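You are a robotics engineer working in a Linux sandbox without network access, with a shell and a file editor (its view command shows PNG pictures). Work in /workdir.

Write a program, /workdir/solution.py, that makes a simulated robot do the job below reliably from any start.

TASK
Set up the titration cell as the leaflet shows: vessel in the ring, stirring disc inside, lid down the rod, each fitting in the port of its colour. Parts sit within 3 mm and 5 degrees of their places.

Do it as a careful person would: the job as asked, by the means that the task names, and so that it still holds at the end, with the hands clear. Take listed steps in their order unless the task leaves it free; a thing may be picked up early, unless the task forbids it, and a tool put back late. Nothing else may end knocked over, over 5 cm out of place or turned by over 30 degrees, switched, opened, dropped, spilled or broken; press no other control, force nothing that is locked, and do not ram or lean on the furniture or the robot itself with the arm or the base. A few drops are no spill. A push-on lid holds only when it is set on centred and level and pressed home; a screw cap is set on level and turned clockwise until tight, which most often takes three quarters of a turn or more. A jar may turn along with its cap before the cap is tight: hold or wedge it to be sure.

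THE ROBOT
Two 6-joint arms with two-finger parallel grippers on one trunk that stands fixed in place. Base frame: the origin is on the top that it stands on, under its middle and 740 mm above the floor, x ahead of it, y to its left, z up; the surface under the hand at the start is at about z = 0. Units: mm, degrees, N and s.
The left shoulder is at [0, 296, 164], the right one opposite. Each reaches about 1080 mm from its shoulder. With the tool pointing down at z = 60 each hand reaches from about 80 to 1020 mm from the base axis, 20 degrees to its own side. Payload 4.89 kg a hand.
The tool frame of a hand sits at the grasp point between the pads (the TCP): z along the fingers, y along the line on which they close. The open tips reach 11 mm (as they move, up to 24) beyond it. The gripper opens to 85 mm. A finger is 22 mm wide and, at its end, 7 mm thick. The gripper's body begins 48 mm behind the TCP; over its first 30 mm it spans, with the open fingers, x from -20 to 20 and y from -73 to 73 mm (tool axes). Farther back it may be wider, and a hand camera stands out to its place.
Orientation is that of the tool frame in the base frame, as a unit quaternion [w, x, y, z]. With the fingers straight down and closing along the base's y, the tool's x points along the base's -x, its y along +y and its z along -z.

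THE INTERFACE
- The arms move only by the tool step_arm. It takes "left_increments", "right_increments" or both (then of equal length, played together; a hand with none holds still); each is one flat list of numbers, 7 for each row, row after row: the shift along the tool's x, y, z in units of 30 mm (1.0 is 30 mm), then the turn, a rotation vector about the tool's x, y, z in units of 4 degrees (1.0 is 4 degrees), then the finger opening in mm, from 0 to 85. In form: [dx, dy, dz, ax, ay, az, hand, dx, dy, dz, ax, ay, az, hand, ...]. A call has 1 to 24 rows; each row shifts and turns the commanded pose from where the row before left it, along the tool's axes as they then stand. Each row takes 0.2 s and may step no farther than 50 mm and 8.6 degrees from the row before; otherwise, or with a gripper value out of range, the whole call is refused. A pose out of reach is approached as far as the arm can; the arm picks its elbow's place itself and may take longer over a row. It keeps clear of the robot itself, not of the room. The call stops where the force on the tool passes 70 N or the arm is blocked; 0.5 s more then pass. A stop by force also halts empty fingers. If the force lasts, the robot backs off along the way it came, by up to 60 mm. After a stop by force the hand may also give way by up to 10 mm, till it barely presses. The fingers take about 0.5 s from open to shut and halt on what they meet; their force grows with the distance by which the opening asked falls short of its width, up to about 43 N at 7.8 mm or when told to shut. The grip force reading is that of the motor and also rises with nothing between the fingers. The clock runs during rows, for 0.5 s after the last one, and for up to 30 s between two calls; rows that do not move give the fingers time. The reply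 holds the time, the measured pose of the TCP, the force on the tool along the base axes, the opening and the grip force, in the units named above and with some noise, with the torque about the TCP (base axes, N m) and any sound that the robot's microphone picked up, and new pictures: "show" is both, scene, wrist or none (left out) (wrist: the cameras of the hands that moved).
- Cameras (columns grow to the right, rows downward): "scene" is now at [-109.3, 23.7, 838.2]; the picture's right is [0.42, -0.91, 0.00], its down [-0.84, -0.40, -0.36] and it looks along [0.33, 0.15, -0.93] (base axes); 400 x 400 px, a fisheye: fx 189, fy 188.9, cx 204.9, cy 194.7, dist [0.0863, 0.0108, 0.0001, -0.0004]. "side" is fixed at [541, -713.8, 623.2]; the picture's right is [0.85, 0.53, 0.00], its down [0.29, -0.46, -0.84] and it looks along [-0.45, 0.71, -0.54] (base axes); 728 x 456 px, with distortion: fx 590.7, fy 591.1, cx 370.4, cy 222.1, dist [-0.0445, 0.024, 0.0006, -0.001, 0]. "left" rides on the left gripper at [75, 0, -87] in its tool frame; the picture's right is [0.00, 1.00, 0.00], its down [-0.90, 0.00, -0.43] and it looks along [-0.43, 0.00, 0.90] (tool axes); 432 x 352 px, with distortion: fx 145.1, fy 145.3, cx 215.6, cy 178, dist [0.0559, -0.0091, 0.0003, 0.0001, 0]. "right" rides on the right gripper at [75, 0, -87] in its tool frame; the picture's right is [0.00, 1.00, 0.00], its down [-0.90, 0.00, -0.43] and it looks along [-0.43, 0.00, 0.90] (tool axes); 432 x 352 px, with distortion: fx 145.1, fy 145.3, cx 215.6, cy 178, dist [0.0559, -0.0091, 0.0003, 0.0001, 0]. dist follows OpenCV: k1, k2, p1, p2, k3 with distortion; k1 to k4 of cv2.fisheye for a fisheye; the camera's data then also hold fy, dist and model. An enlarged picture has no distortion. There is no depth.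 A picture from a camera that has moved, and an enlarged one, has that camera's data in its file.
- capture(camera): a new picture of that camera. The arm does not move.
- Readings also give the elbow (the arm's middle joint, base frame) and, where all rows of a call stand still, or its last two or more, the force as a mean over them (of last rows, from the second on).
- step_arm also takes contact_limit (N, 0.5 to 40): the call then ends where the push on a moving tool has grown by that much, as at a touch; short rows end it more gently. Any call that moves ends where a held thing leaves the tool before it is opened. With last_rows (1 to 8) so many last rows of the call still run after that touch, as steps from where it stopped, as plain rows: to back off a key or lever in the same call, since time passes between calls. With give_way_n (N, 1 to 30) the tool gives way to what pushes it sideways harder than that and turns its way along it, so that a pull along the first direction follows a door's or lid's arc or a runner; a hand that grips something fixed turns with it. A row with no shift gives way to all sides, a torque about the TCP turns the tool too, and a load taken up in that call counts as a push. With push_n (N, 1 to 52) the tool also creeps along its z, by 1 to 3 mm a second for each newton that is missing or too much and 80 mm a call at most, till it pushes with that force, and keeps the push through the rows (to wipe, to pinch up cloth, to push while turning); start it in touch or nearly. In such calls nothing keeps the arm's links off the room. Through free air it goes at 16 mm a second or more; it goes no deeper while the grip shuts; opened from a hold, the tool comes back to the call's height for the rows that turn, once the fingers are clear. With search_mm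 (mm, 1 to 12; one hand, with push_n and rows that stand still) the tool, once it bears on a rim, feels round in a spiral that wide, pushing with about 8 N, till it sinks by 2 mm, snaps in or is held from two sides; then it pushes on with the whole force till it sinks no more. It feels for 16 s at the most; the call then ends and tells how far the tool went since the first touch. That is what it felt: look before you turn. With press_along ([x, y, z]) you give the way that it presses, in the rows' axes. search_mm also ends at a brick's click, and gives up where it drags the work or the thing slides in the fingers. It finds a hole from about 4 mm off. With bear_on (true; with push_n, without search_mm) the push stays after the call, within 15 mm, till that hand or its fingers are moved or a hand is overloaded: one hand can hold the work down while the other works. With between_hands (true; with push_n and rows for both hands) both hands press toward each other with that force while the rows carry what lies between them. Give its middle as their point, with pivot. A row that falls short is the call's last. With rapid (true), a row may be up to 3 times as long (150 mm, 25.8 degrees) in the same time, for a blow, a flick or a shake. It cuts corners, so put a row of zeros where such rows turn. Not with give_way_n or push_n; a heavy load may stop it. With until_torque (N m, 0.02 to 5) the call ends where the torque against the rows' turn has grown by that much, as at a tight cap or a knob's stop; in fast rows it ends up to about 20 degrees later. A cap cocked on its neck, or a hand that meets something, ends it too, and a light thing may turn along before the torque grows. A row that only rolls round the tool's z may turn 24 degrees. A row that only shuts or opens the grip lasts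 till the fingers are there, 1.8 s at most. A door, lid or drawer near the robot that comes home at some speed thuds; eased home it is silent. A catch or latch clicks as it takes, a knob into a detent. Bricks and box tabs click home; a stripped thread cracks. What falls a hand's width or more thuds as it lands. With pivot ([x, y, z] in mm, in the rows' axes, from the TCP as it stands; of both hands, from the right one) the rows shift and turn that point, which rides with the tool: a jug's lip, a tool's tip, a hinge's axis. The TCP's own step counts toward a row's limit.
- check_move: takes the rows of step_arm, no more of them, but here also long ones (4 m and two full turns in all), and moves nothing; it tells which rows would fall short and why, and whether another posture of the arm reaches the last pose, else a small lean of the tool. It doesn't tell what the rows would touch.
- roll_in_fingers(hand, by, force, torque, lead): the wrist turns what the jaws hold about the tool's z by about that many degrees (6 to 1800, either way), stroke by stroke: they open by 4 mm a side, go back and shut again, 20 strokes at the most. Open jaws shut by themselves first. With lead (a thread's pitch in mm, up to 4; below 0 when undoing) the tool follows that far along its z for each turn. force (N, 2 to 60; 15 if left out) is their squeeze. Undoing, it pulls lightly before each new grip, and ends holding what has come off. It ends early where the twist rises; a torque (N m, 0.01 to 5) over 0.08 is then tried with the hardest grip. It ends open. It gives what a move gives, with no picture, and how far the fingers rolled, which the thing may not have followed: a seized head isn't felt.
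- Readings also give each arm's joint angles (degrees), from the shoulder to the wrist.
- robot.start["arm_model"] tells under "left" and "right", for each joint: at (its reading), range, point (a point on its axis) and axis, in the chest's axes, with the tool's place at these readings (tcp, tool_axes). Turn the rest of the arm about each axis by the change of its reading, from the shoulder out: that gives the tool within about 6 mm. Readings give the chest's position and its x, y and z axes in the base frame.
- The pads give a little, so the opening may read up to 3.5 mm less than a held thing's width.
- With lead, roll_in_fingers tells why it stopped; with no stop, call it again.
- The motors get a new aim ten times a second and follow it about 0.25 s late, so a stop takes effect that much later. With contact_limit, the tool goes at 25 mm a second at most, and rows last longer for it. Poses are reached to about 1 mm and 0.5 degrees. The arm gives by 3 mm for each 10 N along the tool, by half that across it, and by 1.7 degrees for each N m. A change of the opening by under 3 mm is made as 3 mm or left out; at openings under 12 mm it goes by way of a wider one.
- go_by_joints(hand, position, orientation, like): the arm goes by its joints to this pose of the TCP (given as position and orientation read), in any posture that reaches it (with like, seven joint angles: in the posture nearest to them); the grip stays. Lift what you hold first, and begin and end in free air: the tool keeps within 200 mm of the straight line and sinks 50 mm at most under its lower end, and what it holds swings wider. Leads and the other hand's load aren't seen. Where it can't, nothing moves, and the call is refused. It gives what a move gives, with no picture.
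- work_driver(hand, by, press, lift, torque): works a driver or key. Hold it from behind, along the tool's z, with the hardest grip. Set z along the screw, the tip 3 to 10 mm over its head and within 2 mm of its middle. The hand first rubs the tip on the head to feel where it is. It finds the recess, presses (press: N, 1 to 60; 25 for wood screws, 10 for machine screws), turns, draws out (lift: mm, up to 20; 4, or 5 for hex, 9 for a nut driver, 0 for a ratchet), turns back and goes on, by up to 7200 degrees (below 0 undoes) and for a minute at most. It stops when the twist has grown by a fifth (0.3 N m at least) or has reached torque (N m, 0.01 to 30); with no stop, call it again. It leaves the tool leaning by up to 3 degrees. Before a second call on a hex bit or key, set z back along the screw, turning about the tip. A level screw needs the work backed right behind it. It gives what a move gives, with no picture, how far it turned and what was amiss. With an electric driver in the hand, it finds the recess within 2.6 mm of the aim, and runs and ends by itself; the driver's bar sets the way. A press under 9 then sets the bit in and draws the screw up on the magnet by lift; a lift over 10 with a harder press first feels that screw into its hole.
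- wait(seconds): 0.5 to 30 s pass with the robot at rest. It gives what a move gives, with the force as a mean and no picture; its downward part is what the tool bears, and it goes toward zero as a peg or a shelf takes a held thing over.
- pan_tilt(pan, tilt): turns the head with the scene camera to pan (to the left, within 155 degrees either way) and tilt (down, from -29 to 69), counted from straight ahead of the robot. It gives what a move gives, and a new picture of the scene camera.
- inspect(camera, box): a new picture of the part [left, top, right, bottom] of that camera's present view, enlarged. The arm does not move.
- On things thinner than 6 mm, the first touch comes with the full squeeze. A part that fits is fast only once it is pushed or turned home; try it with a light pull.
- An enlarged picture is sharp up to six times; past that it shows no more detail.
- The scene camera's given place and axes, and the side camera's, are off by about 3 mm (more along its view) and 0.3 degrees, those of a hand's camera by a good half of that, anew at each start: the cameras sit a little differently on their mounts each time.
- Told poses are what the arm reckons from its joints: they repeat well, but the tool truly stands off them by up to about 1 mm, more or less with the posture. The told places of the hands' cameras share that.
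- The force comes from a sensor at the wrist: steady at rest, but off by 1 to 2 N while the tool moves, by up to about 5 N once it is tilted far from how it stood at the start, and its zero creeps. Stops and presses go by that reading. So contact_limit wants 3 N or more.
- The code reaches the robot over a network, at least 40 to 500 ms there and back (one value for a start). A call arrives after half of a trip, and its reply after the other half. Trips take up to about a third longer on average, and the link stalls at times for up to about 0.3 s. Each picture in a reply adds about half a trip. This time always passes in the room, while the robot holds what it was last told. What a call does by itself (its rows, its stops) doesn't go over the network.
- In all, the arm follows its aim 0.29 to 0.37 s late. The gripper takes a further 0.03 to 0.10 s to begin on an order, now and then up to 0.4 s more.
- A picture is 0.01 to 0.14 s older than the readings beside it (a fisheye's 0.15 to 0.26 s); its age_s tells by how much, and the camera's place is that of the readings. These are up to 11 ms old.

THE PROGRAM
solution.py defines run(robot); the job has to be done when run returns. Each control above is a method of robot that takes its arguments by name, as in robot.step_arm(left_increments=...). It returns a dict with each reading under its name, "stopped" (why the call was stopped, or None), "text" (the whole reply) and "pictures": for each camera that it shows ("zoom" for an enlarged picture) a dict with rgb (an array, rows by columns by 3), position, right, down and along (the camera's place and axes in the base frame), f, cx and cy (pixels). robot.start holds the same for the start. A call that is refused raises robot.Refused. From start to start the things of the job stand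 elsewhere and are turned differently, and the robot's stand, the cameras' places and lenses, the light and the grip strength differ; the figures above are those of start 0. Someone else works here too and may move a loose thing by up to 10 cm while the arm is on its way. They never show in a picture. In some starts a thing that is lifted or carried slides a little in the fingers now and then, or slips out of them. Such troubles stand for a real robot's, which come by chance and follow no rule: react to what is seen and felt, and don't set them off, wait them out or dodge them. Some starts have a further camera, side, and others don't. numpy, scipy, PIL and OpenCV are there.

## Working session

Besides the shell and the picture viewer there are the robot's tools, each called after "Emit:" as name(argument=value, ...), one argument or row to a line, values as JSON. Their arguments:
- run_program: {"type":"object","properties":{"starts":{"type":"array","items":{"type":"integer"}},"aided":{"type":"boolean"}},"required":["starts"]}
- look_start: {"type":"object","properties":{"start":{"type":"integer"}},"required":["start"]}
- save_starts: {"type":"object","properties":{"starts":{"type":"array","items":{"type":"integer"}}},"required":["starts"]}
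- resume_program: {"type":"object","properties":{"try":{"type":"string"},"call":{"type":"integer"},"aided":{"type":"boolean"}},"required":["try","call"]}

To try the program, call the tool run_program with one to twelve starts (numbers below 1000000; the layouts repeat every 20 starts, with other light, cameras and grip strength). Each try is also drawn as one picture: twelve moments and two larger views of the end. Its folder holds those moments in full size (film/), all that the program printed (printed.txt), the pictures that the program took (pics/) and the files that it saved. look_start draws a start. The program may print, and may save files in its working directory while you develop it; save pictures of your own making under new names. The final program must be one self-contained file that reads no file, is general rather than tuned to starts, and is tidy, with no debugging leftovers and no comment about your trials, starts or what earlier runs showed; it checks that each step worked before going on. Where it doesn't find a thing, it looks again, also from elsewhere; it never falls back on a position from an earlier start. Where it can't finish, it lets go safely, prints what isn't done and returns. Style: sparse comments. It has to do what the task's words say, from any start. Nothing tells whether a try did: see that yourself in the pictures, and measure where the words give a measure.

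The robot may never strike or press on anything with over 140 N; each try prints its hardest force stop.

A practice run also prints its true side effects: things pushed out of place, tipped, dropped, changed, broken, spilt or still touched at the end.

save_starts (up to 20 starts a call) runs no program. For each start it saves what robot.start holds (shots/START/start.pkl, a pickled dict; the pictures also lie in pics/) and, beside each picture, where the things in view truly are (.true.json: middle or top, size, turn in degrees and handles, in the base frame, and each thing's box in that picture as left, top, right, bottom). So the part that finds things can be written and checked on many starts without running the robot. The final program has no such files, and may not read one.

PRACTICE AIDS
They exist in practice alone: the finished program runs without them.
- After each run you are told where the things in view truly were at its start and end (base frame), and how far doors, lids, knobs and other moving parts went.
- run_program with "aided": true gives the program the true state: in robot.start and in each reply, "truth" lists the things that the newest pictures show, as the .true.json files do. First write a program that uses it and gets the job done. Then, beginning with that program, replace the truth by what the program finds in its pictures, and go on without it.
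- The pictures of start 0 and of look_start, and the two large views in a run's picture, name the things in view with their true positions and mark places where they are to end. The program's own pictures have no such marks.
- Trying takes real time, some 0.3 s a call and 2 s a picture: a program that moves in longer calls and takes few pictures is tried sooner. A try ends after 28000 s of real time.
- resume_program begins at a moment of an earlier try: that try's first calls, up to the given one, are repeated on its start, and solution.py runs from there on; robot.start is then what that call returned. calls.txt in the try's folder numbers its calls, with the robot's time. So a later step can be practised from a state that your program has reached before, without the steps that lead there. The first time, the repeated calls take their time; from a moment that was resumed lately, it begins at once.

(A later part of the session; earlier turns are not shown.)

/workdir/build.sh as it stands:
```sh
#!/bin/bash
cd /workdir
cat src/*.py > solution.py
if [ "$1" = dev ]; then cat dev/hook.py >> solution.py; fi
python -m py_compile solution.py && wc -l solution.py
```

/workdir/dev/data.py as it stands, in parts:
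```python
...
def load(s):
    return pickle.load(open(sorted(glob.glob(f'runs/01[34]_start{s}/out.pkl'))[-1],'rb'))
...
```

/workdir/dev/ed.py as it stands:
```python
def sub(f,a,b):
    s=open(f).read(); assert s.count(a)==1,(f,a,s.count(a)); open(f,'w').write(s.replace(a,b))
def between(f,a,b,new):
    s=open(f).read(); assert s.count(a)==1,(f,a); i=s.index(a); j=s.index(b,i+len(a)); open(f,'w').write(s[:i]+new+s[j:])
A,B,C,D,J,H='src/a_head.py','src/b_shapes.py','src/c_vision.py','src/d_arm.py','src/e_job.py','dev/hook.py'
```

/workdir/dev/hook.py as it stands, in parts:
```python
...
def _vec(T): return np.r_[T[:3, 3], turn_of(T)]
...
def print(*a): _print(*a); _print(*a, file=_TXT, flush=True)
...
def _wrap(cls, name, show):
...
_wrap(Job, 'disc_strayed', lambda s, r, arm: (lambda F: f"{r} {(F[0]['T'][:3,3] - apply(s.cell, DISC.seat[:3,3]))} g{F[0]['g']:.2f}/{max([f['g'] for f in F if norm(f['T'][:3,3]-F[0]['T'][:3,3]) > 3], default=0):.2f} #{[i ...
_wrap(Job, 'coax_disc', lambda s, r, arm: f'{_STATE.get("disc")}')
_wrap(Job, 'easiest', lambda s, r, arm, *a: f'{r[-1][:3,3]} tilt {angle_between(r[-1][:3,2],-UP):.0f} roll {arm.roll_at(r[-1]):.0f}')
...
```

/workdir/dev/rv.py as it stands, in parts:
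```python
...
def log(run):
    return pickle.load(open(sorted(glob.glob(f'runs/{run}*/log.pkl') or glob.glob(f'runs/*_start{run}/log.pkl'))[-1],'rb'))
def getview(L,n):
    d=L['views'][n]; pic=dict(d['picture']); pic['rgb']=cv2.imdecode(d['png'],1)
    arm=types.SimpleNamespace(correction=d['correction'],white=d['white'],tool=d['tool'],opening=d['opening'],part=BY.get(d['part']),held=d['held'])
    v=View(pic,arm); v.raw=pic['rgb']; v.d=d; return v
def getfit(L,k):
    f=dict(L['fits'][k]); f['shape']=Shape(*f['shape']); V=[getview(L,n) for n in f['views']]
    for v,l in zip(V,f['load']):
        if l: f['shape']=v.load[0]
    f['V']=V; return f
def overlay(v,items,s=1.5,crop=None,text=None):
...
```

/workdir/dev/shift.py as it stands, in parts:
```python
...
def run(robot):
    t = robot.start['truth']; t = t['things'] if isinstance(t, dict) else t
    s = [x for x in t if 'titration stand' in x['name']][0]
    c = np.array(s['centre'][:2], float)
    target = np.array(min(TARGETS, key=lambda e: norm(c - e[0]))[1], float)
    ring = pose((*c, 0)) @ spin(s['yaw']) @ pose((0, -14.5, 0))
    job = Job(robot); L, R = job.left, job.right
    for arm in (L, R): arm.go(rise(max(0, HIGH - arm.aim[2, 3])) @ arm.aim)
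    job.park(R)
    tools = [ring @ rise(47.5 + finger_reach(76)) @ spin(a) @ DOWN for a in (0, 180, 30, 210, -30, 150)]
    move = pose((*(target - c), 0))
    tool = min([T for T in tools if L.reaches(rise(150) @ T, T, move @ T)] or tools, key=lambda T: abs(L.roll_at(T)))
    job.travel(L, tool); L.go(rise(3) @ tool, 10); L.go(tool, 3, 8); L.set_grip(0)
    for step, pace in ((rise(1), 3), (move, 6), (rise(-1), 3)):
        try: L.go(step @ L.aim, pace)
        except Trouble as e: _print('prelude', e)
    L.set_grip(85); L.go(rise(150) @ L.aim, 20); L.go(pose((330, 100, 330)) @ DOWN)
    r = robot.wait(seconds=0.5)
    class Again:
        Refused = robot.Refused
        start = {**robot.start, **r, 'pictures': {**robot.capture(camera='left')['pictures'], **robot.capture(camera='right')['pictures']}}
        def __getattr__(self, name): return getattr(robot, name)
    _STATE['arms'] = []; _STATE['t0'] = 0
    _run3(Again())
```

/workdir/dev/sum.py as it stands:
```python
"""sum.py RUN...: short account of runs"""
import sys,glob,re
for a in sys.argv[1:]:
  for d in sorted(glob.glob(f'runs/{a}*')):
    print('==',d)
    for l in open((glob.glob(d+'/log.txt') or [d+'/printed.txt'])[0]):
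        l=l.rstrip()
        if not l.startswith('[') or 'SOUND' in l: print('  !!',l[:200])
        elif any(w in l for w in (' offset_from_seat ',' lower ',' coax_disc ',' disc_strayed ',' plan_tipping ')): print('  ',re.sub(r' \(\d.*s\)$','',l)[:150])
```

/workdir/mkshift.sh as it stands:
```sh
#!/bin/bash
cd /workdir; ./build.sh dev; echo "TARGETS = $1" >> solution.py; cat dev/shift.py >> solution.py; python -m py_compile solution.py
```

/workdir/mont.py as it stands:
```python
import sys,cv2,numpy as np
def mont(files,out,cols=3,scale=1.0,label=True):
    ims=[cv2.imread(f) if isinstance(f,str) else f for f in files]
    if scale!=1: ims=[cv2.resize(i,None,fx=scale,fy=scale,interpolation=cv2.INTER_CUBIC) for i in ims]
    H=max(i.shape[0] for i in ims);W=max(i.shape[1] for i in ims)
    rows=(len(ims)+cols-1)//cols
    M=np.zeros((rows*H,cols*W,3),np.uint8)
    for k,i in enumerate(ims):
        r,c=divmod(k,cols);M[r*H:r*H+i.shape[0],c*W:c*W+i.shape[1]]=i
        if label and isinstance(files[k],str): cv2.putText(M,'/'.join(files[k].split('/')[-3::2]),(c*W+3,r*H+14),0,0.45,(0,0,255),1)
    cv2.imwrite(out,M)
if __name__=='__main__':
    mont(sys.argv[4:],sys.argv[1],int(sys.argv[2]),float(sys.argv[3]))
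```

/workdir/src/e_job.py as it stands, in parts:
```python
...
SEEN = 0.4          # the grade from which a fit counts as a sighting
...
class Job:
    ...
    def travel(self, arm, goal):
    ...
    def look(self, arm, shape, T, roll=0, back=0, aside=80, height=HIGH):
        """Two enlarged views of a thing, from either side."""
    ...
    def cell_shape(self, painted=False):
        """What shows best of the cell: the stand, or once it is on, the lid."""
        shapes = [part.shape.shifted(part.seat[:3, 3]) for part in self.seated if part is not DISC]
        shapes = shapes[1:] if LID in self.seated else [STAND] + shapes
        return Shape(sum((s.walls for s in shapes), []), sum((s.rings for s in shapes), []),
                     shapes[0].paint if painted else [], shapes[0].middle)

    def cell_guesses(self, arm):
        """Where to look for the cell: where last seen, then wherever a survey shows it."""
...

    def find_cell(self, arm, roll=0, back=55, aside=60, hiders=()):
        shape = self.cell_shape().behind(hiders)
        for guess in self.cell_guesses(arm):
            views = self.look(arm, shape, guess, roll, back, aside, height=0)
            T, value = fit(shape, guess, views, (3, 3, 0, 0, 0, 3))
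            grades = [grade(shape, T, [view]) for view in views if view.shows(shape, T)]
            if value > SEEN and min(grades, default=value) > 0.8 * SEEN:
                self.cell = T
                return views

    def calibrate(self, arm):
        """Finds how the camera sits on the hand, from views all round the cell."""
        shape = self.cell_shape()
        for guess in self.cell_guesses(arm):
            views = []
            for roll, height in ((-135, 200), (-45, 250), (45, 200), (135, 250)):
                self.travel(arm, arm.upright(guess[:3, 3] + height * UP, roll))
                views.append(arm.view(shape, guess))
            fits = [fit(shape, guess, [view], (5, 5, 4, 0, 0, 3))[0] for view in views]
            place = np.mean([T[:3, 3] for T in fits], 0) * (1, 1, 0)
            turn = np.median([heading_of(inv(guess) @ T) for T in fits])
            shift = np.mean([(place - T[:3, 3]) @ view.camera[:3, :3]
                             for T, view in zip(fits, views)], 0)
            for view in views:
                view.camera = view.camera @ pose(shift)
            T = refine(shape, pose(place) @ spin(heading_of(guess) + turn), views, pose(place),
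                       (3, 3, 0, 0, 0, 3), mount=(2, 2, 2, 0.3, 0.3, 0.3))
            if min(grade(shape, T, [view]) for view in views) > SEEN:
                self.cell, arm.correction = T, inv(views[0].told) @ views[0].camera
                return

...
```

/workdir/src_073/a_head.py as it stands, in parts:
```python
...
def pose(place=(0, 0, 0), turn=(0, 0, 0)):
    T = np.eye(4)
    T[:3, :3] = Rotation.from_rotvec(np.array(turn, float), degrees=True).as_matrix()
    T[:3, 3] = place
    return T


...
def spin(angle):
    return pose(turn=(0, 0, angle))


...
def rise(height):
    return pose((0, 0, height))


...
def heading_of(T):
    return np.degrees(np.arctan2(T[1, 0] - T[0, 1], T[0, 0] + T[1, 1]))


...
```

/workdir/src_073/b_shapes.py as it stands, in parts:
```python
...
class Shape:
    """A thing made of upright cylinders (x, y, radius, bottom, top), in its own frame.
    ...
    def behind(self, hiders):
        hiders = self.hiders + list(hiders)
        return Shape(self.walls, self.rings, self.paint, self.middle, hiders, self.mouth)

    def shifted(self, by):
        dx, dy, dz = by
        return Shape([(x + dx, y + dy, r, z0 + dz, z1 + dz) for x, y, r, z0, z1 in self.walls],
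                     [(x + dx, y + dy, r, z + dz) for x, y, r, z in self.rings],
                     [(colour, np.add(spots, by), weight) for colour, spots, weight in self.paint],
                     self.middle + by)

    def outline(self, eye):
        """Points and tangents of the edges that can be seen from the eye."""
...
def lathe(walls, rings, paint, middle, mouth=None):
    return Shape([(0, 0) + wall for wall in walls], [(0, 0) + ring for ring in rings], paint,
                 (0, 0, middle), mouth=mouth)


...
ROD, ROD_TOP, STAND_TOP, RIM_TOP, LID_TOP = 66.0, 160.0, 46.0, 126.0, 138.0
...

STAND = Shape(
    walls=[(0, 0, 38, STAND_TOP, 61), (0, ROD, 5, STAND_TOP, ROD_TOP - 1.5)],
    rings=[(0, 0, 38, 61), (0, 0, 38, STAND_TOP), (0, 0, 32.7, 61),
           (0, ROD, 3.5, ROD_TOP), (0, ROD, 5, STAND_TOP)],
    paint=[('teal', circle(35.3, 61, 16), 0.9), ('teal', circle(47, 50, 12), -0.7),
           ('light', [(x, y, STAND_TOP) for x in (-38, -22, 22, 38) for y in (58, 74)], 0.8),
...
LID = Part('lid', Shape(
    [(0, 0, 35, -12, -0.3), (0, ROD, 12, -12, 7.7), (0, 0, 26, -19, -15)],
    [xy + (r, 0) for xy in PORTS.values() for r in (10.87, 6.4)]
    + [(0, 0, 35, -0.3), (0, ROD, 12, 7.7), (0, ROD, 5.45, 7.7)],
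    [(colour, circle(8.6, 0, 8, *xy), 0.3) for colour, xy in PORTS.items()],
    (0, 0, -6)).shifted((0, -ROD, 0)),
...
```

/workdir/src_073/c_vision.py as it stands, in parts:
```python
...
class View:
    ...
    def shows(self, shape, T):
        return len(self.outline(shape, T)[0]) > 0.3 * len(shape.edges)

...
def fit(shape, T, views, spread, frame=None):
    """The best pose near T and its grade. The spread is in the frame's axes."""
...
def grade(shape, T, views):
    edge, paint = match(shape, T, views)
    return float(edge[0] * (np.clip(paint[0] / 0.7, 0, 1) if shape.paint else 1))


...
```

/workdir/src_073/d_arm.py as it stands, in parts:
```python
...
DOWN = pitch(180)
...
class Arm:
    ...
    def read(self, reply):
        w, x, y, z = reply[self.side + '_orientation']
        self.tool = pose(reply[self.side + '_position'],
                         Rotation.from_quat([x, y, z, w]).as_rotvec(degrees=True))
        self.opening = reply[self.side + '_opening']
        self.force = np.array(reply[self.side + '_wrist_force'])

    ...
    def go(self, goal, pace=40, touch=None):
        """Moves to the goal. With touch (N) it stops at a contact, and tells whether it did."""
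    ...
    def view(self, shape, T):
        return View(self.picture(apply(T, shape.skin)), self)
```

```bash
cd /workdir && sed -n '/locate lid/,/offset_from_seat lid \[/p' runs/074_start71/log.txt | grep -v "sight_load" | cut -c1-170 | head -70; echo; sed -n '/locate septum/,/no way/p' runs/074_start67/log.txt | cut -c1-230 | head -14
```

```text
[173   382] locate lid [229.2 167.6  27.6   0.    0.  -66.3] g0.91 #361 (0.3s)
[175   382] plan_grasp lid bite 17.0 tool [229.2 167.6  40.3] tilt 0 lean 0 roll -126 swing -30/60 (1.0s)
[178   394]   fit#362 pick v[50] g0.87 at [229.1 168.   27.9] tilt 0.1 hd -66.3 moved [-0.   0.3  0.3]
[178   394]   fit#363 pick v[48, 49, 50] g0.89 at [229.1 167.7  27.8] tilt 0.0 hd -66.3 moved [-0.1  0.1  0.2]
[181   402] take lid opening 24.0 held [ -1.    0.   12.9 127.3 127.    0.1] (0.0s)
[182   404]       truth cell lid HAND [-45.6  -0.1  18.9] -66.0 0
[189   414]       truth cell lid HAND [-41.2  12.4  19.4] -63.0 1
[190   414]   fit#367 find_cell v[52, 53] g0.60 at [130.7  -4.8   0. ] tilt 0.0 hd -66.6 moved [ 1.1 -0.4 -0. ]
[197   426]       truth cell lid HAND [-41.7  11.7  15.5] -52.0 5
[198   428]       truth cell lid HAND [-41.1  11.   12.4] -53.0 9
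[198   428] play stopped in row 7 (left hand): TOUCH {'contact_limit': 4} at [192.3  21.5 152.2] F [0.1, 0.4, -0.4] (0.0s)
[198   428] lower lid left 1.3 xy [ 0.2 -0.3] F [0.1, 0.4, -0.4] (0.0s)
[199   430]       truth cell lid base [157.  -7. 140.] -54.0 0
[199   430] release 32 -> 32.8 (0.0s)
[205   438]   fit#371 find_cell v[56, 57] g0.38 at [130.4  -5.6   0. ] tilt 0.0 hd -68.1 moved [-0.3 -0.8 -0. ]
lid: the stand is not to be found
[239   512]   fit#396 find_cell v[73, 74] g0.47 at [129.7  -5.4   0. ] tilt 0.0 hd -64.9 moved [-0.9 -0.6  0. ]
[239   512] offset_from_seat lid [10.6  3.9  5.3 -3.4  2.   4.4] g0.41 #398 (0.6s)
[243   518] locate lid [193.6  19.2 146.    0.    0.  -54.2] g0.91 #399 (0.4s)
[245   518] plan_grasp lid bite 17.5 tool [193.6  19.2 158.6] tilt 0 lean 0 roll -91 swing -53/60 (0.9s)
[248   525]   fit#400 pick v[77] g0.85 at [193.8  19.  145.7] tilt 0.1 hd -54.2 moved [ 0.2 -0.2 -0.1]
[248   525]   fit#401 pick v[75, 76, 77] g0.89 at [193.7  19.1 145.8] tilt 0.0 hd -54.2 moved [ 0.1 -0.1 -0.2]
[251   532] take lid opening 24.0 held [   0.5    0.    12.4 -127.2 -127.    -0.2] (0.0s)
[252   534]       truth cell lid HAND [-44.9  -0.3  19.1] -55.0 0
[259   542]       truth cell lid HAND [-41.5   8.3  18.2] -63.0 0
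[260   542]   fit#405 find_cell v[79, 80] g0.62 at [130.2  -4.9   0. ] tilt 0.0 hd -65.8 moved [0.4 0.5 0. ]
[265   547]   fit#409 insert v[82] g0.40 at [129.8  -5.5   0. ] tilt 0.0 hd -65.4 moved [-0.3 -0.6  0. ]
[265   547]   fit#410 insert v[82] g0.37 at [129.8  -5.4   0. ] tilt 0.0 hd -65.8 moved [-0.3 -0.5  0. ]
[268   557] play stopped in row 7 (left hand): TOUCH {'contact_limit': 4} at [189.7  21.2 150.9] F [-0.4, 0.2, 0.7] (0.0s)
[268   557] lower lid left -2.4 xy [ 0.7 -0.3] F [-0.4, 0.2, 0.7] (0.0s)
[269   559]       truth cell lid base [150.   3. 133.] -66.0 0
[269   559] release 32 -> 32.3 (0.0s)
[275   567]   fit#411 find_cell v[83, 84] g0.58 at [130.5  -5.1   0. ] tilt 0.0 hd -64.4 moved [0.6 0.3 0. ]
[275   567] offset_from_seat lid [ 2.2  0.8  0.7 -0.  -0.1 -1.6] g0.87 #413 (0.6s)

[160   343] locate septum plug [ 306.7 -419.6   74.1    0.     0.     0. ] g0.68 #168 (0.2s)
[160   343] plan_grasp NONE (0.5s)
septum plug: there is no way to take hold of it
[164   349] locate septum plug [ 306.6 -419.6   74.3    0.     0.     0. ] g0.68 #169 (0.2s)
[164   349] plan_grasp NONE (0.6s)
septum plug: there is no way to take hold of it
[168   355] locate septum plug [ 306.8 -419.9   73.7    0.     0.     0. ] g0.68 #170 (0.1s)
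[168   355] plan_grasp NONE (0.5s)
septum plug: there is no way to take hold of it
[172   361] locate septum plug [ 306.7 -419.7   74.     0.     0.     0. ] g0.68 #171 (0.2s)
[172   361] plan_grasp NONE (0.5s)
septum plug: there is no way to take hold of it
[176   368] locate septum plug [ 306.8 -419.8   73.7    0.     0.     0. ] g0.68 #172 (0.2s)
[176   368] plan_grasp NONE (0.5s)
```

View /workdir/runs/074_start71/film.png

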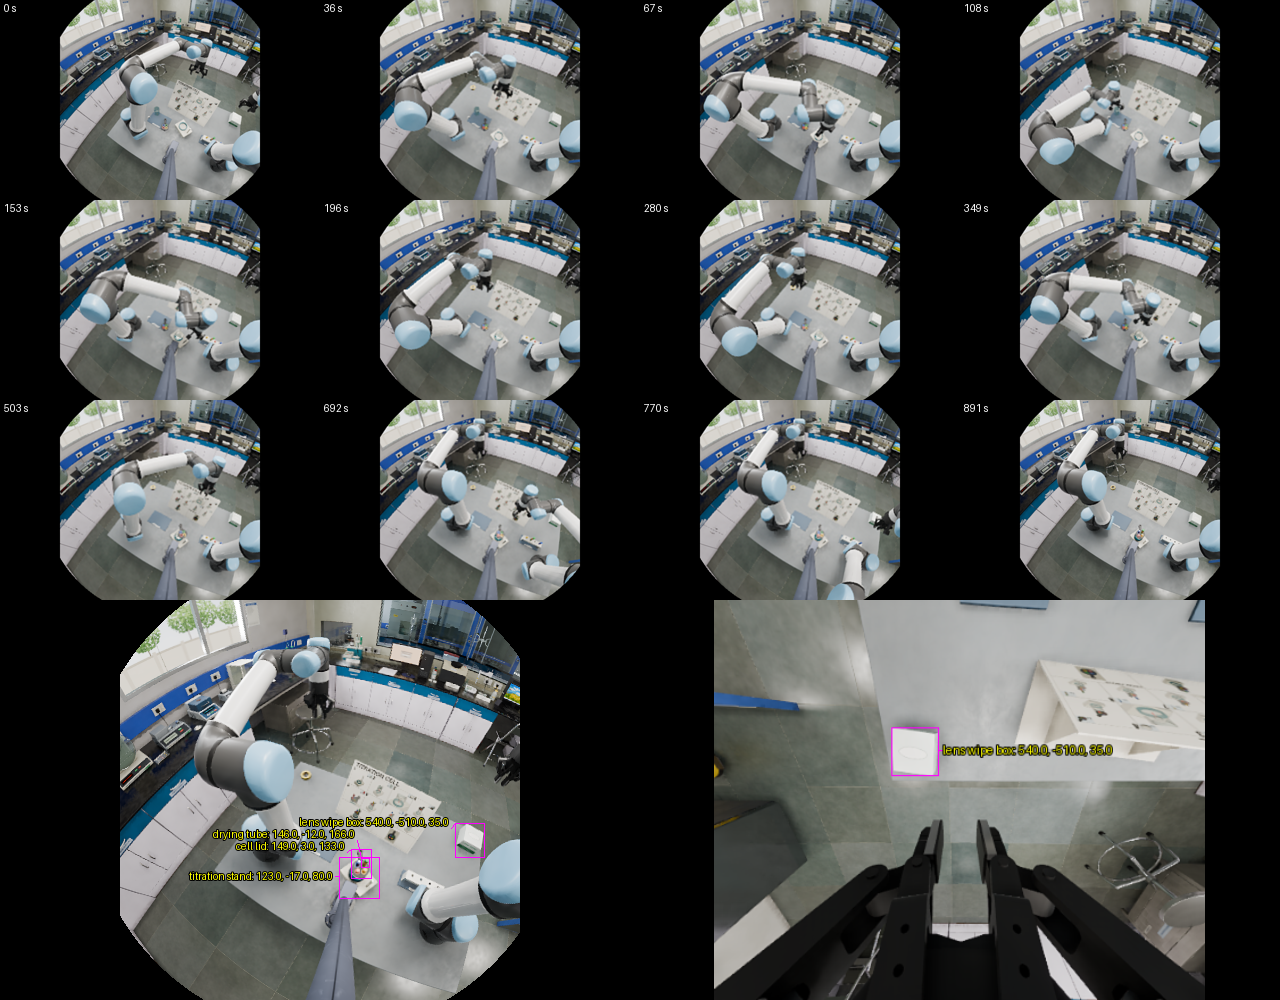

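```bash
cd /workdir && head -8 runs/074_start71/log.txt | cut -c1-170; python - <<'E'
exec(open('dev/rv.py').read().split("if __name__")[0])
L=log('074_start71')
for k,f in enumerate(L['fits'][:24]): print(k,f['who'],f['views'],f['T'][:3,3],'%.0f %.2f'%(heading_of(f['T']),f['g']))
ims=[]
k=max(range(8),key=lambda k:L['fits'][k]['g']*(k%2)); f=getfit(L,k)
for n in range(3): ims.append(overlay(getview(L,n),[(f['shape'],f['T'])],1.1,text=f'survey {n}'))
for k in range(8,12):
    f=getfit(L,k); ims.append(overlay(f['V'][0],[(f['shape'],f['T'])],1.1,text=f"#{k} {f['g']:.2f}"))
mont(ims,'v/a.png',4)
E
```

```text
[  0     0] reaches  (0.0s)
[ 20    75] calibrate left [-0.33, -0.58, 2.18, -0.29, 0.01, -0.04] cell [133.9  -4.8   0.    0.    0.  -73.7] (7.5s)
[ 28    86] scan vessel False [263.5 277.4   7.9] g0.62 [ 384.1 -101.     2.2] g0.37 (1.4s)
[ 28    86] scan stirring disc False [187.5 327.5   6. ] g0.00 (0.1s)
[ 28    86] scan lid False [229.  167.7  27.2] g0.88 [152.3 179.1  25.7] g0.13 (5.4s)
[ 32    98]   fit#24 locate v[11, 12] g0.82 at [264.7 278.2   8.2] tilt 0.6 hd 0.0 moved [1.  0.3 0.3]
[ 32    98] locate vessel [264.3 278.3   8.2   0.    0.    0. ] g0.82 #24 (0.2s)
[ 34    98] plan_grasp vessel bite 31.0 tool [264.3 278.3  73.8] tilt 0 lean 0 roll 2 swing -2/44 (1.5s)
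0 cell_guesses [0, 1, 2] [130.65  -4.39   1.86] -102 0.57
1 cell_guesses [0, 1, 2] [130.74  -4.39   1.98] -69 0.63
2 cell_guesses [0, 1, 2] [130.68  -4.39   1.87] -83 0.58
3 cell_guesses [0, 1, 2] [130.75  -4.39   1.98] -69 0.63
4 cell_guesses [0, 1, 2] [98.2  56.21  0.37] -122 0.10
5 cell_guesses [0, 1, 2] [97.65 56.22  1.05] -122 0.10
6 cell_guesses [0, 1, 2] [123.49  -0.7   -1.15] -44 0.43
7 cell_guesses [0, 1, 2] [129.1   -2.72  -2.55] -109 0.57
8 calibrate [3] [135.36  -5.58   2.04] -77 0.66
9 calibrate [4] [134.74  -3.01   1.78] -68 0.64
10 calibrate [5] [132.53  -4.18   1.43] -71 0.58
11 calibrate [6] [133.21  -5.94   0.78] -73 0.59
12 scan [8, 9, 10] [263.5  277.41   7.94] 0 0.62
13 scan [7, 8] [381.7  -98.82   6.78] 0 0.36
14 scan [9, 10] [527.78 478.69  27.08] 1 0.30
15 scan [7, 8] [ 384.14 -101.04    2.15] -0 0.37
16 scan [8, 9, 10] [260.7  293.89  11.34] 0 0.50
17 scan [7, 8, 9, 10] [402.31 120.03  14.23] 0 0.13
18 scan [7, 8, 9, 10] [228.98 167.78  27.2 ] -67 0.88
19 scan [7, 8, 9, 10] [228.99 167.75  27.18] -67 0.88
20 scan [7, 8, 9, 10] [132.7  225.36  26.57] 23 0.13
21 scan [7, 8, 9, 10] [199.96  60.37  52.06] -159 0.12
22 scan [7, 8, 9, 10] [184.49 104.33  33.34] -157 0.12
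23 scan [7, 8, 9, 10] [152.27 179.12  25.71] 23 0.13
```

View /workdir/v/a.png

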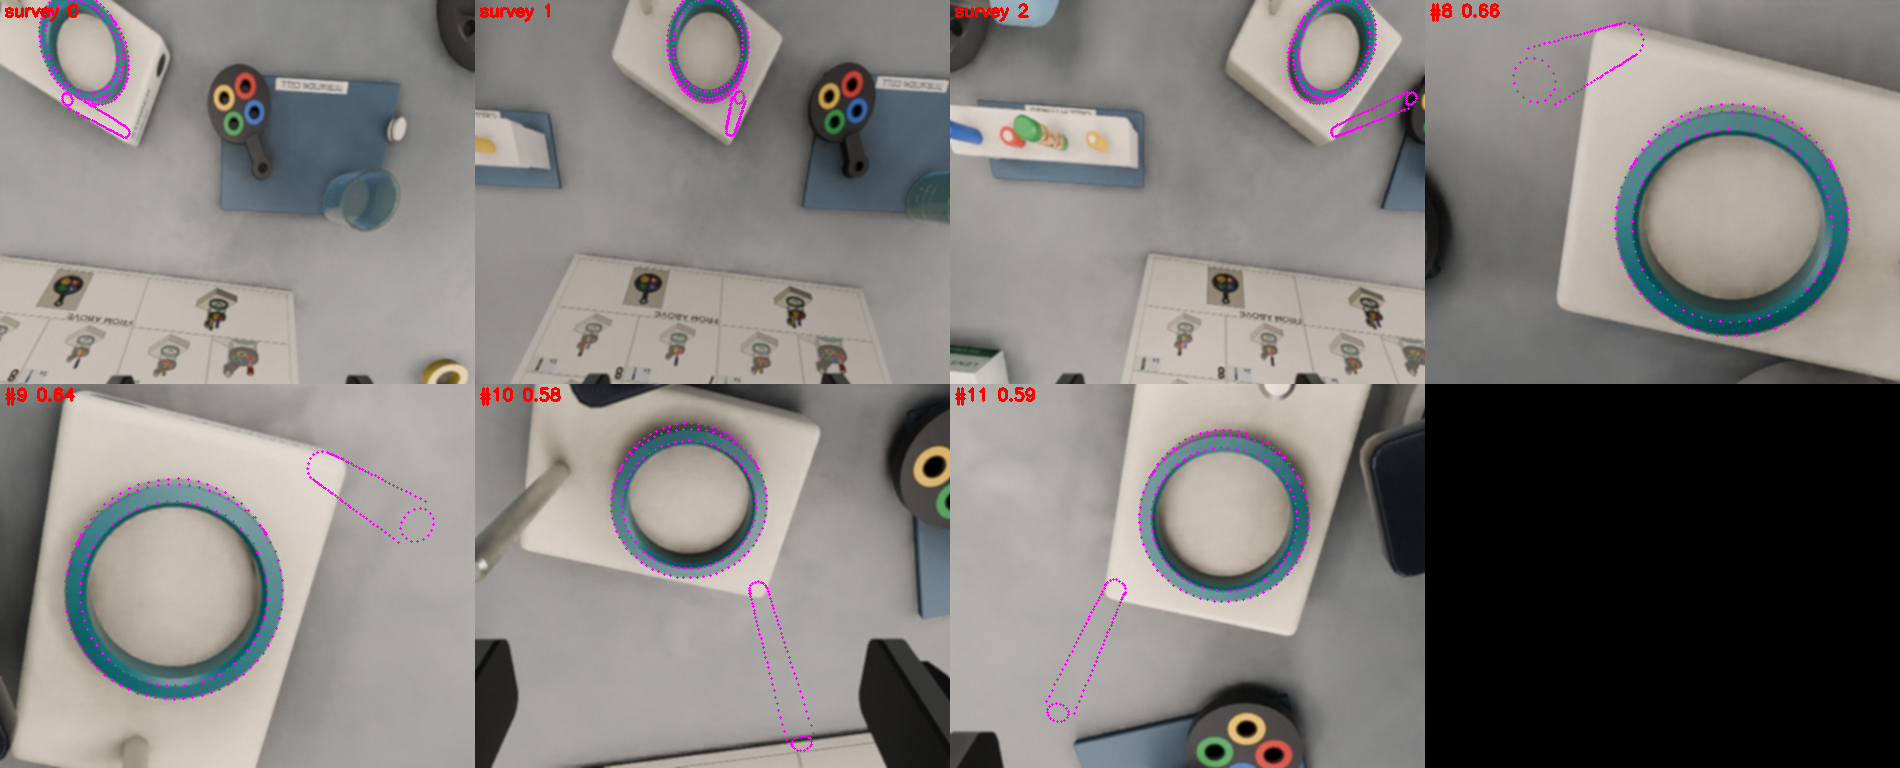

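```bash
cd /workdir && cat > dev/t34.py <<'E'
exec(open('dev/rv.py').read().split("if __name__")[0])
from multiprocessing import Pool
def one(d):
    L=pickle.load(open(d,'rb')); out=[]
    for k,f in enumerate(L.get('fits',[])):
        if f['who']=='find_cell' and f['shape'][0][0][2]==38 and f['g']>0.4:
            f=getfit(L,k); s=f['shape']
            rod=Shape(STAND.walls[1:],STAND.rings[3:],[],(0,ROD,100),s.hiders+[w for w in s.walls if w[1]!=ROD])
            n=[len(v.outline(rod,f['T'])[0]) for v in f['V']]
            out.append((grade(rod,f['T'],f['V']),d.split('/')[1],k,n,bool(f['V'][0].load) and f['V'][0].d['part'],len(s.hiders)))
    return out
with Pool(2) as p: R=sum(p.map(one,sorted(glob.glob('runs/06[2-7]*/log.pkl')+glob.glob('runs/07*/log.pkl'))),[])
good=sorted(r for r in R if r[1]!='074_start71'); print(len(good),np.percentile([r[0] for r in good],[0,1,5,50]))
for r in good[:12]: print('%.2f'%r[0],*r[1:])
print([round(r[0],2) for r in R if r[1]=='074_start71'])
E
python dev/t34.py
```

```text
543 [0.34 0.44 0.51 0.7 ]
0.34 067_start55 203 [78, 30] lid 0
0.39 071_start111 337 [87, 88] False 2
0.41 073_start41 381 [88, 88] False 2
0.43 073_start41 264 [88, 88] False 2
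0.43 073_start41 120 [88, 88] False 2
0.44 071_start101 120 [88, 88] False 2
0.45 073_start49 114 [88, 86] stirring disc 0
0.45 073_start49 36 [88, 86] False 1
0.46 065_start65 609 [64, 66] False 3
0.47 071_start101 209 [87, 88] False 2
0.47 067_start55 188 [88, 88] False 2
0.47 073_start41 336 [88, 88] False 2
[-0.02, -0.01, -0.0, 0.01, -0.01, 0.02, -0.03, 0.03, 0.1]
```

```bash
cd /workdir && python - <<'E'
exec(open('dev/ed.py').read())
between(B,"STAND = Shape(\n","    paint=[('teal'",'''POST = lathe([(5, STAND_TOP, ROD_TOP - 1.5)], [(3.5, ROD_TOP), (5, STAND_TOP)], [], 100)
POST = POST.shifted((0, ROD, 0))
STAND = Shape(
    walls=[(0, 0, 38, STAND_TOP, 61)] + POST.walls,
    rings=[(0, 0, 38, 61), (0, 0, 38, STAND_TOP), (0, 0, 32.7, 61)] + POST.rings,
''')
between(J,"    def find_cell(self","    def calibrate",'''    def shows_cell(self, shape, T, views):
        """Whether the views bear this pose out; only the rod tells the stand's heading."""
        grades = [grade(shape, T, [view]) for view in views if view.shows(shape, T)]
        rod = grade(POST.behind(shape.walls + shape.hiders), T, views)
        return (grade(shape, T, views) > SEEN and min(grades, default=1) > 0.8 * SEEN
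                and (rod > 0.5 * SEEN or LID in self.seated))

    def find_cell(self, arm, roll=0, back=55, aside=60, hiders=()):
        shape = self.cell_shape().behind(hiders)
        for guess in self.cell_guesses(arm):
            views = self.look(arm, shape, guess, roll, back, aside, height=0)
            T = fit(shape, guess, views, (3, 3, 0, 0, 0, 3))[0]
            if self.shows_cell(shape, T, views):
                self.cell = T
                return views

''')
sub(J,"            if min(grade(shape, T, [view]) for view in views) > SEEN:\n","            if self.shows_cell(shape, T, views):\n")
sub(H,"_wrap(Job, 'coax_disc',","""_wrap(Job, 'shows_cell', lambda s, r, shape, T, views: None if r else f'NO {_vec(T)} g{[round(grade(shape, T, [v]), 2) for v in views]} rod {grade(POST.behind(shape.walls + shape.hiders), T, views):.2f} v{[v.n for v in views]}')
_wrap(Job, 'coax_disc',""")
E
python - <<'E'
s=open('/workdir/dev/shift.py').read()
a=s.index("    tools = [ring"); b=s.index("    for step, pace")
s=s[:a]+'''    L.go(pose((*c, 300)) @ DOWN); L.go(pose((*c, 200)) @ DOWN)
    t = robot.wait(seconds=3)['truth']; t = robot.capture(camera='left')['truth']; t = t['things'] if isinstance(t, dict) else t
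    s = [x for x in t if 'titration stand' in x['name']][0]; c = np.array(s['centre'][:2], float)
    ring = pose((*c, 0)) @ spin(s['yaw']) @ pose((0, -14.5, 0))
'''+s[a:]
s=s.replace("job.travel(L, tool); L.go(rise(3) @ tool, 10); L.go(tool, 3, 8)","job.travel(L, tool); L.go(tool, 3, 8)")
open('/workdir/dev/shift.py','w').write(s)
E
sed -i "s/' disc_strayed ',/' disc_strayed ',' shows_cell ',/" dev/sum.py
./mkshift.sh "[((185,-19),(90,-30)), ((239,-67),(178,-146)), ((225,-16),(125,-16)), ((343,-113),(262,-172)), ((307,-170),(250,-195)), ((353,-49),(420,-20))]"
```

```text
1656 solution.py
```

Emit:
run_program(
  starts=[71,76,74,77,67,63],
  aided=true,
)

```text
start 71: the program ran to its end; ended at 826 s after 447 calls; force stops 0; side effects: none; picture: runs/075_start71/film.png
truly, at the start (base frame, mm): titration stand middle [225.0, -16.0, 80.0], turned 146.0 degrees; titration vessel middle [263.0, 278.0, 48.0], turned 78.0 degrees; stirring disc middle [188.0, 327.0, 10.0], turned 23.0 degrees; cell lid middle [188.0, 151.0, 22.0], turned -66.0 degrees; septum plug middle [207.0, -311.0, 76.0], turned -93.0 degrees; dosing tip middle [212.0, -227.0, 61.0], turned -93.0 degrees; platinum electrode middle [205.0, -353.0, 69.0], turned -93.0 degrees; drying tube middle [210.0, -269.0, 102.0], turned -93.0 degrees; lens wipe box middle [540.0, -510.0, 35.0], turned -97.0 degrees; titration cell leaflet middle [455.0, 0.0, 133.0], turned -97.0 degrees; fitting holder middle [205.0, -290.0, 37.0], turned -93.0 degrees
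truly, at the end (base frame, mm): titration stand middle [127.0, -17.0, 80.0], turned 150.0 degrees; titration vessel middle [135.0, -5.0, 86.0], turned 16.0 degrees; stirring disc middle [135.0, -5.0, 55.0], turned -75.0 degrees; cell lid middle [124.0, -23.0, 133.0], turned 149.0 degrees; septum plug middle [152.0, 0.0, 140.0], turned -108.0 degrees; dosing tip middle [131.0, 12.0, 125.0], turned -2.0 degrees; platinum electrode middle [139.0, -21.0, 133.0], turned -20.0 degrees; drying tube middle [118.0, -9.0, 166.0], turned 56.0 degrees; lens wipe box middle [540.0, -510.0, 35.0], turned -97.0 degrees
stirring disc: the fingers did not close on it
The cell is set up.
views 126 cpu 81

start 76: the program ran to its end; ended at 569 s after 368 calls; force stops 0; side effects: none; picture: runs/075_start76/film.png
truly, at the start (base frame, mm): titration stand middle [239.0, -67.0, 80.0], turned -68.0 degrees; titration vessel middle [330.0, 220.0, 48.0], turned -34.0 degrees; stirring disc middle [235.0, 211.0, 13.0], turned -89.0 degrees; cell lid middle [315.0, 83.0, 22.0], turned -172.0 degrees; septum plug middle [287.0, -311.0, 76.0], turned -90.0 degrees; dosing tip middle [286.0, -227.0, 61.0], turned -90.0 degrees; platinum electrode middle [287.0, -353.0, 69.0], turned -90.0 degrees; drying tube middle [286.0, -269.0, 102.0], turned -90.0 degrees; titration cell leaflet middle [509.0, -129.0, 133.0], turned -94.0 degrees; fitting holder middle [282.0, -290.0, 37.0], turned -90.0 degrees; lens wipe box middle [590.0, -560.0, 35.0], turned -97.0 degrees
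truly, at the end (base frame, mm): titration stand middle [239.0, -67.0, 80.0], turned -68.0 degrees; titration vessel middle [226.0, -72.0, 86.0], turned -35.0 degrees; stirring disc middle [226.0, -73.0, 55.0], turned -115.0 degrees; cell lid middle [246.0, -65.0, 133.0], turned -69.0 degrees; septum plug middle [210.0, -65.0, 140.0], turned 43.0 degrees; dosing tip middle [219.0, -89.0, 125.0], turned -50.0 degrees; platinum electrode middle [233.0, -56.0, 133.0], turned -39.0 degrees; drying tube middle [242.0, -80.0, 166.0], turned 29.0 degrees; label tape roll middle [590.0, 440.0, 10.0], turned -90.0 degrees; titration cell leaflet middle [509.0, -129.0, 133.0], turned -94.0 degrees
lid: it slipped out of the fingers
The cell is set up.
views 100 cpu 52

start 74: the program ran to its end; ended at 595 s after 394 calls; force stops 0; side effects: none; picture: runs/075_start74/film.png
truly, at the start (base frame, mm): titration stand middle [185.0, -19.0, 80.0], turned -172.0 degrees; titration vessel middle [268.0, 330.0, 48.0], turned 120.0 degrees; stirring disc middle [195.0, 288.0, 13.0], turned 50.0 degrees; cell lid middle [251.0, 161.0, 22.0], turned -106.0 degrees; septum plug middle [222.0, -263.0, 76.0], turned -101.0 degrees; dosing tip middle [238.0, -180.0, 61.0], turned -101.0 degrees; platinum electrode middle [213.0, -304.0, 69.0], turned -101.0 degrees; drying tube middle [230.0, -221.0, 102.0], turned -101.0 degrees; lens wipe box middle [540.0, -510.0, 35.0], turned -97.0 degrees; titration cell leaflet middle [456.0, 64.0, 133.0], turned -84.0 degrees; fitting holder middle [222.0, -241.0, 37.0], turned -101.0 degrees
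truly, at the end (base frame, mm): titration stand middle [103.0, -28.0, 80.0], turned -175.0 degrees; titration vessel middle [102.0, -14.0, 86.0], turned 35.0 degrees; stirring disc middle [102.0, -14.0, 55.0], turned 30.0 degrees; cell lid middle [104.0, -36.0, 133.0], turned -177.0 degrees; septum plug middle [114.0, -1.0, 140.0], turned -98.0 degrees; dosing tip middle [89.0, -2.0, 125.0], turned -142.0 degrees; platinum electrode middle [115.0, -26.0, 133.0], turned -8.0 degrees; drying tube middle [90.0, -27.0, 166.0], turned -113.0 degrees; lens wipe box middle [540.0, -510.0, 35.0], turned -97.0 degrees
prelude the left arm did not get where it was going
prelude the left arm did not get where it was going
The cell is set up.
views 107 cpu 61

start 77: the program ran to its end; ended at 534 s after 351 calls; force stops 0; side effects: none; picture: runs/075_start77/film.png
truly, at the start (base frame, mm): titration stand middle [343.0, -114.0, 80.0], turned 70.0 degrees; titration vessel middle [346.0, 266.0, 48.0], turned 56.0 degrees; stirring disc middle [288.0, 183.0, 13.0], turned 112.0 degrees; cell lid middle [314.0, 80.0, 19.0], turned -155.0 degrees; septum plug middle [294.0, -369.0, 76.0], turned -84.0 degrees; dosing tip middle [285.0, -285.0, 61.0], turned -84.0 degrees; platinum electrode middle [299.0, -411.0, 69.0], turned -84.0 degrees; drying tube middle [289.0, -327.0, 102.0], turned -84.0 degrees; titration cell leaflet middle [569.0, -120.0, 133.0], turned -83.0 degrees; lens wipe box middle [640.0, -560.0, 35.0], turned -97.0 degrees; cell parts holder middle [299.0, 194.0, 4.0], turned -80.0 degrees; fitting holder middle [288.0, -348.0, 37.0], turned -84.0 degrees
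truly, at the end (base frame, mm): titration stand middle [261.0, -158.0, 80.0], turned 65.0 degrees; titration vessel middle [274.0, -164.0, 86.0], turned 1.0 degrees; stirring disc middle [274.0, -163.0, 55.0], turned 82.0 degrees; cell lid middle [255.0, -155.0, 133.0], turned 65.0 degrees; septum plug middle [281.0, -181.0, 140.0], turned -2.0 degrees; dosing tip middle [291.0, -158.0, 125.0], turned 42.0 degrees; platinum electrode middle [258.0, -170.0, 133.0], turned -63.0 degrees; drying tube middle [268.0, -148.0, 166.0], turned -4.0 degrees
The cell is set up.
views 95 cpu 52

start 67: the program ran to its end; ended at 642 s after 350 calls; force stops 0; side effects: none; picture: runs/075_start67/film.png
truly, at the start (base frame, mm): titration stand middle [307.0, -170.0, 80.0], turned 106.0 degrees; titration vessel middle [303.0, 218.0, 48.0], turned -102.0 degrees; stirring disc middle [239.0, 232.0, 13.0], turned -102.0 degrees; cell lid middle [294.0, 101.0, 22.0], turned 114.0 degrees; septum plug middle [307.0, -420.0, 76.0], turned -95.0 degrees; dosing tip middle [314.0, -336.0, 61.0], turned -95.0 degrees; platinum electrode middle [303.0, -462.0, 69.0], turned -95.0 degrees; drying tube middle [310.0, -378.0, 102.0], turned -95.0 degrees; titration cell leaflet middle [534.0, -131.0, 133.0], turned -85.0 degrees; cell parts holder middle [263.0, 165.0, 4.0], turned -102.0 degrees; lens wipe box middle [590.0, -610.0, 35.0], turned -97.0 degrees
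truly, at the end (base frame, mm): titration stand middle [252.0, -195.0, 80.0], turned 102.0 degrees; titration vessel middle [266.0, -192.0, 86.0], turned -135.0 degrees; stirring disc middle [265.0, -193.0, 55.0], turned -128.0 degrees; cell lid middle [245.0, -196.0, 133.0], turned 102.0 degrees; septum plug middle [281.0, -201.0, 140.0], turned 8.0 degrees; dosing tip middle [276.0, -177.0, 125.0], turned 83.0 degrees; platinum electrode middle [256.0, -206.0, 133.0], turned -23.0 degrees; drying tube middle [251.0, -182.0, 166.0], turned 22.0 degrees; label tape roll middle [590.0, 390.0, 10.0], turned -90.0 degrees; titration cell leaflet middle [534.0, -131.0, 133.0], turned -85.0 degrees
The cell is set up.
views 95 cpu 48

start 63: the program ran to its end; ended at 543 s after 350 calls; force stops 0; side effects: none; picture: runs/075_start63/film.png
truly, at the start (base frame, mm): titration stand middle [353.0, -49.0, 80.0], turned -113.0 degrees; titration vessel middle [376.0, 301.0, 46.0], turned -47.0 degrees; stirring disc middle [283.0, 251.0, 13.0], turned -92.0 degrees; cell lid middle [325.0, 118.0, 22.0], turned -80.0 degrees; septum plug middle [311.0, -348.0, 76.0], turned -115.0 degrees; dosing tip middle [347.0, -272.0, 61.0], turned -115.0 degrees; platinum electrode middle [293.0, -386.0, 69.0], turned -115.0 degrees; drying tube middle [329.0, -310.0, 102.0], turned -115.0 degrees; titration cell leaflet middle [590.0, -25.0, 133.0], turned -94.0 degrees; lens wipe box middle [640.0, -560.0, 35.0], turned -97.0 degrees; fitting holder middle [317.0, -327.0, 37.0], turned -115.0 degrees; cell parts holder middle [320.0, 190.0, 4.0], turned -92.0 degrees
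truly, at the end (base frame, mm): titration stand middle [418.0, -25.0, 80.0], turned -119.0 degrees; titration vessel middle [406.0, -19.0, 86.0], turned -106.0 degrees; stirring disc middle [407.0, -20.0, 55.0], turned -119.0 degrees; cell lid middle [425.0, -29.0, 133.0], turned -119.0 degrees; septum plug middle [402.0, -1.0, 140.0], turned -129.0 degrees; dosing tip middle [390.0, -23.0, 125.0], turned -100.0 degrees; platinum electrode middle [424.0, -13.0, 133.0], turned -84.0 degrees; drying tube middle [412.0, -35.0, 166.0], turned -55.0 degrees
The cell is set up.
views 95 cpu 45
```

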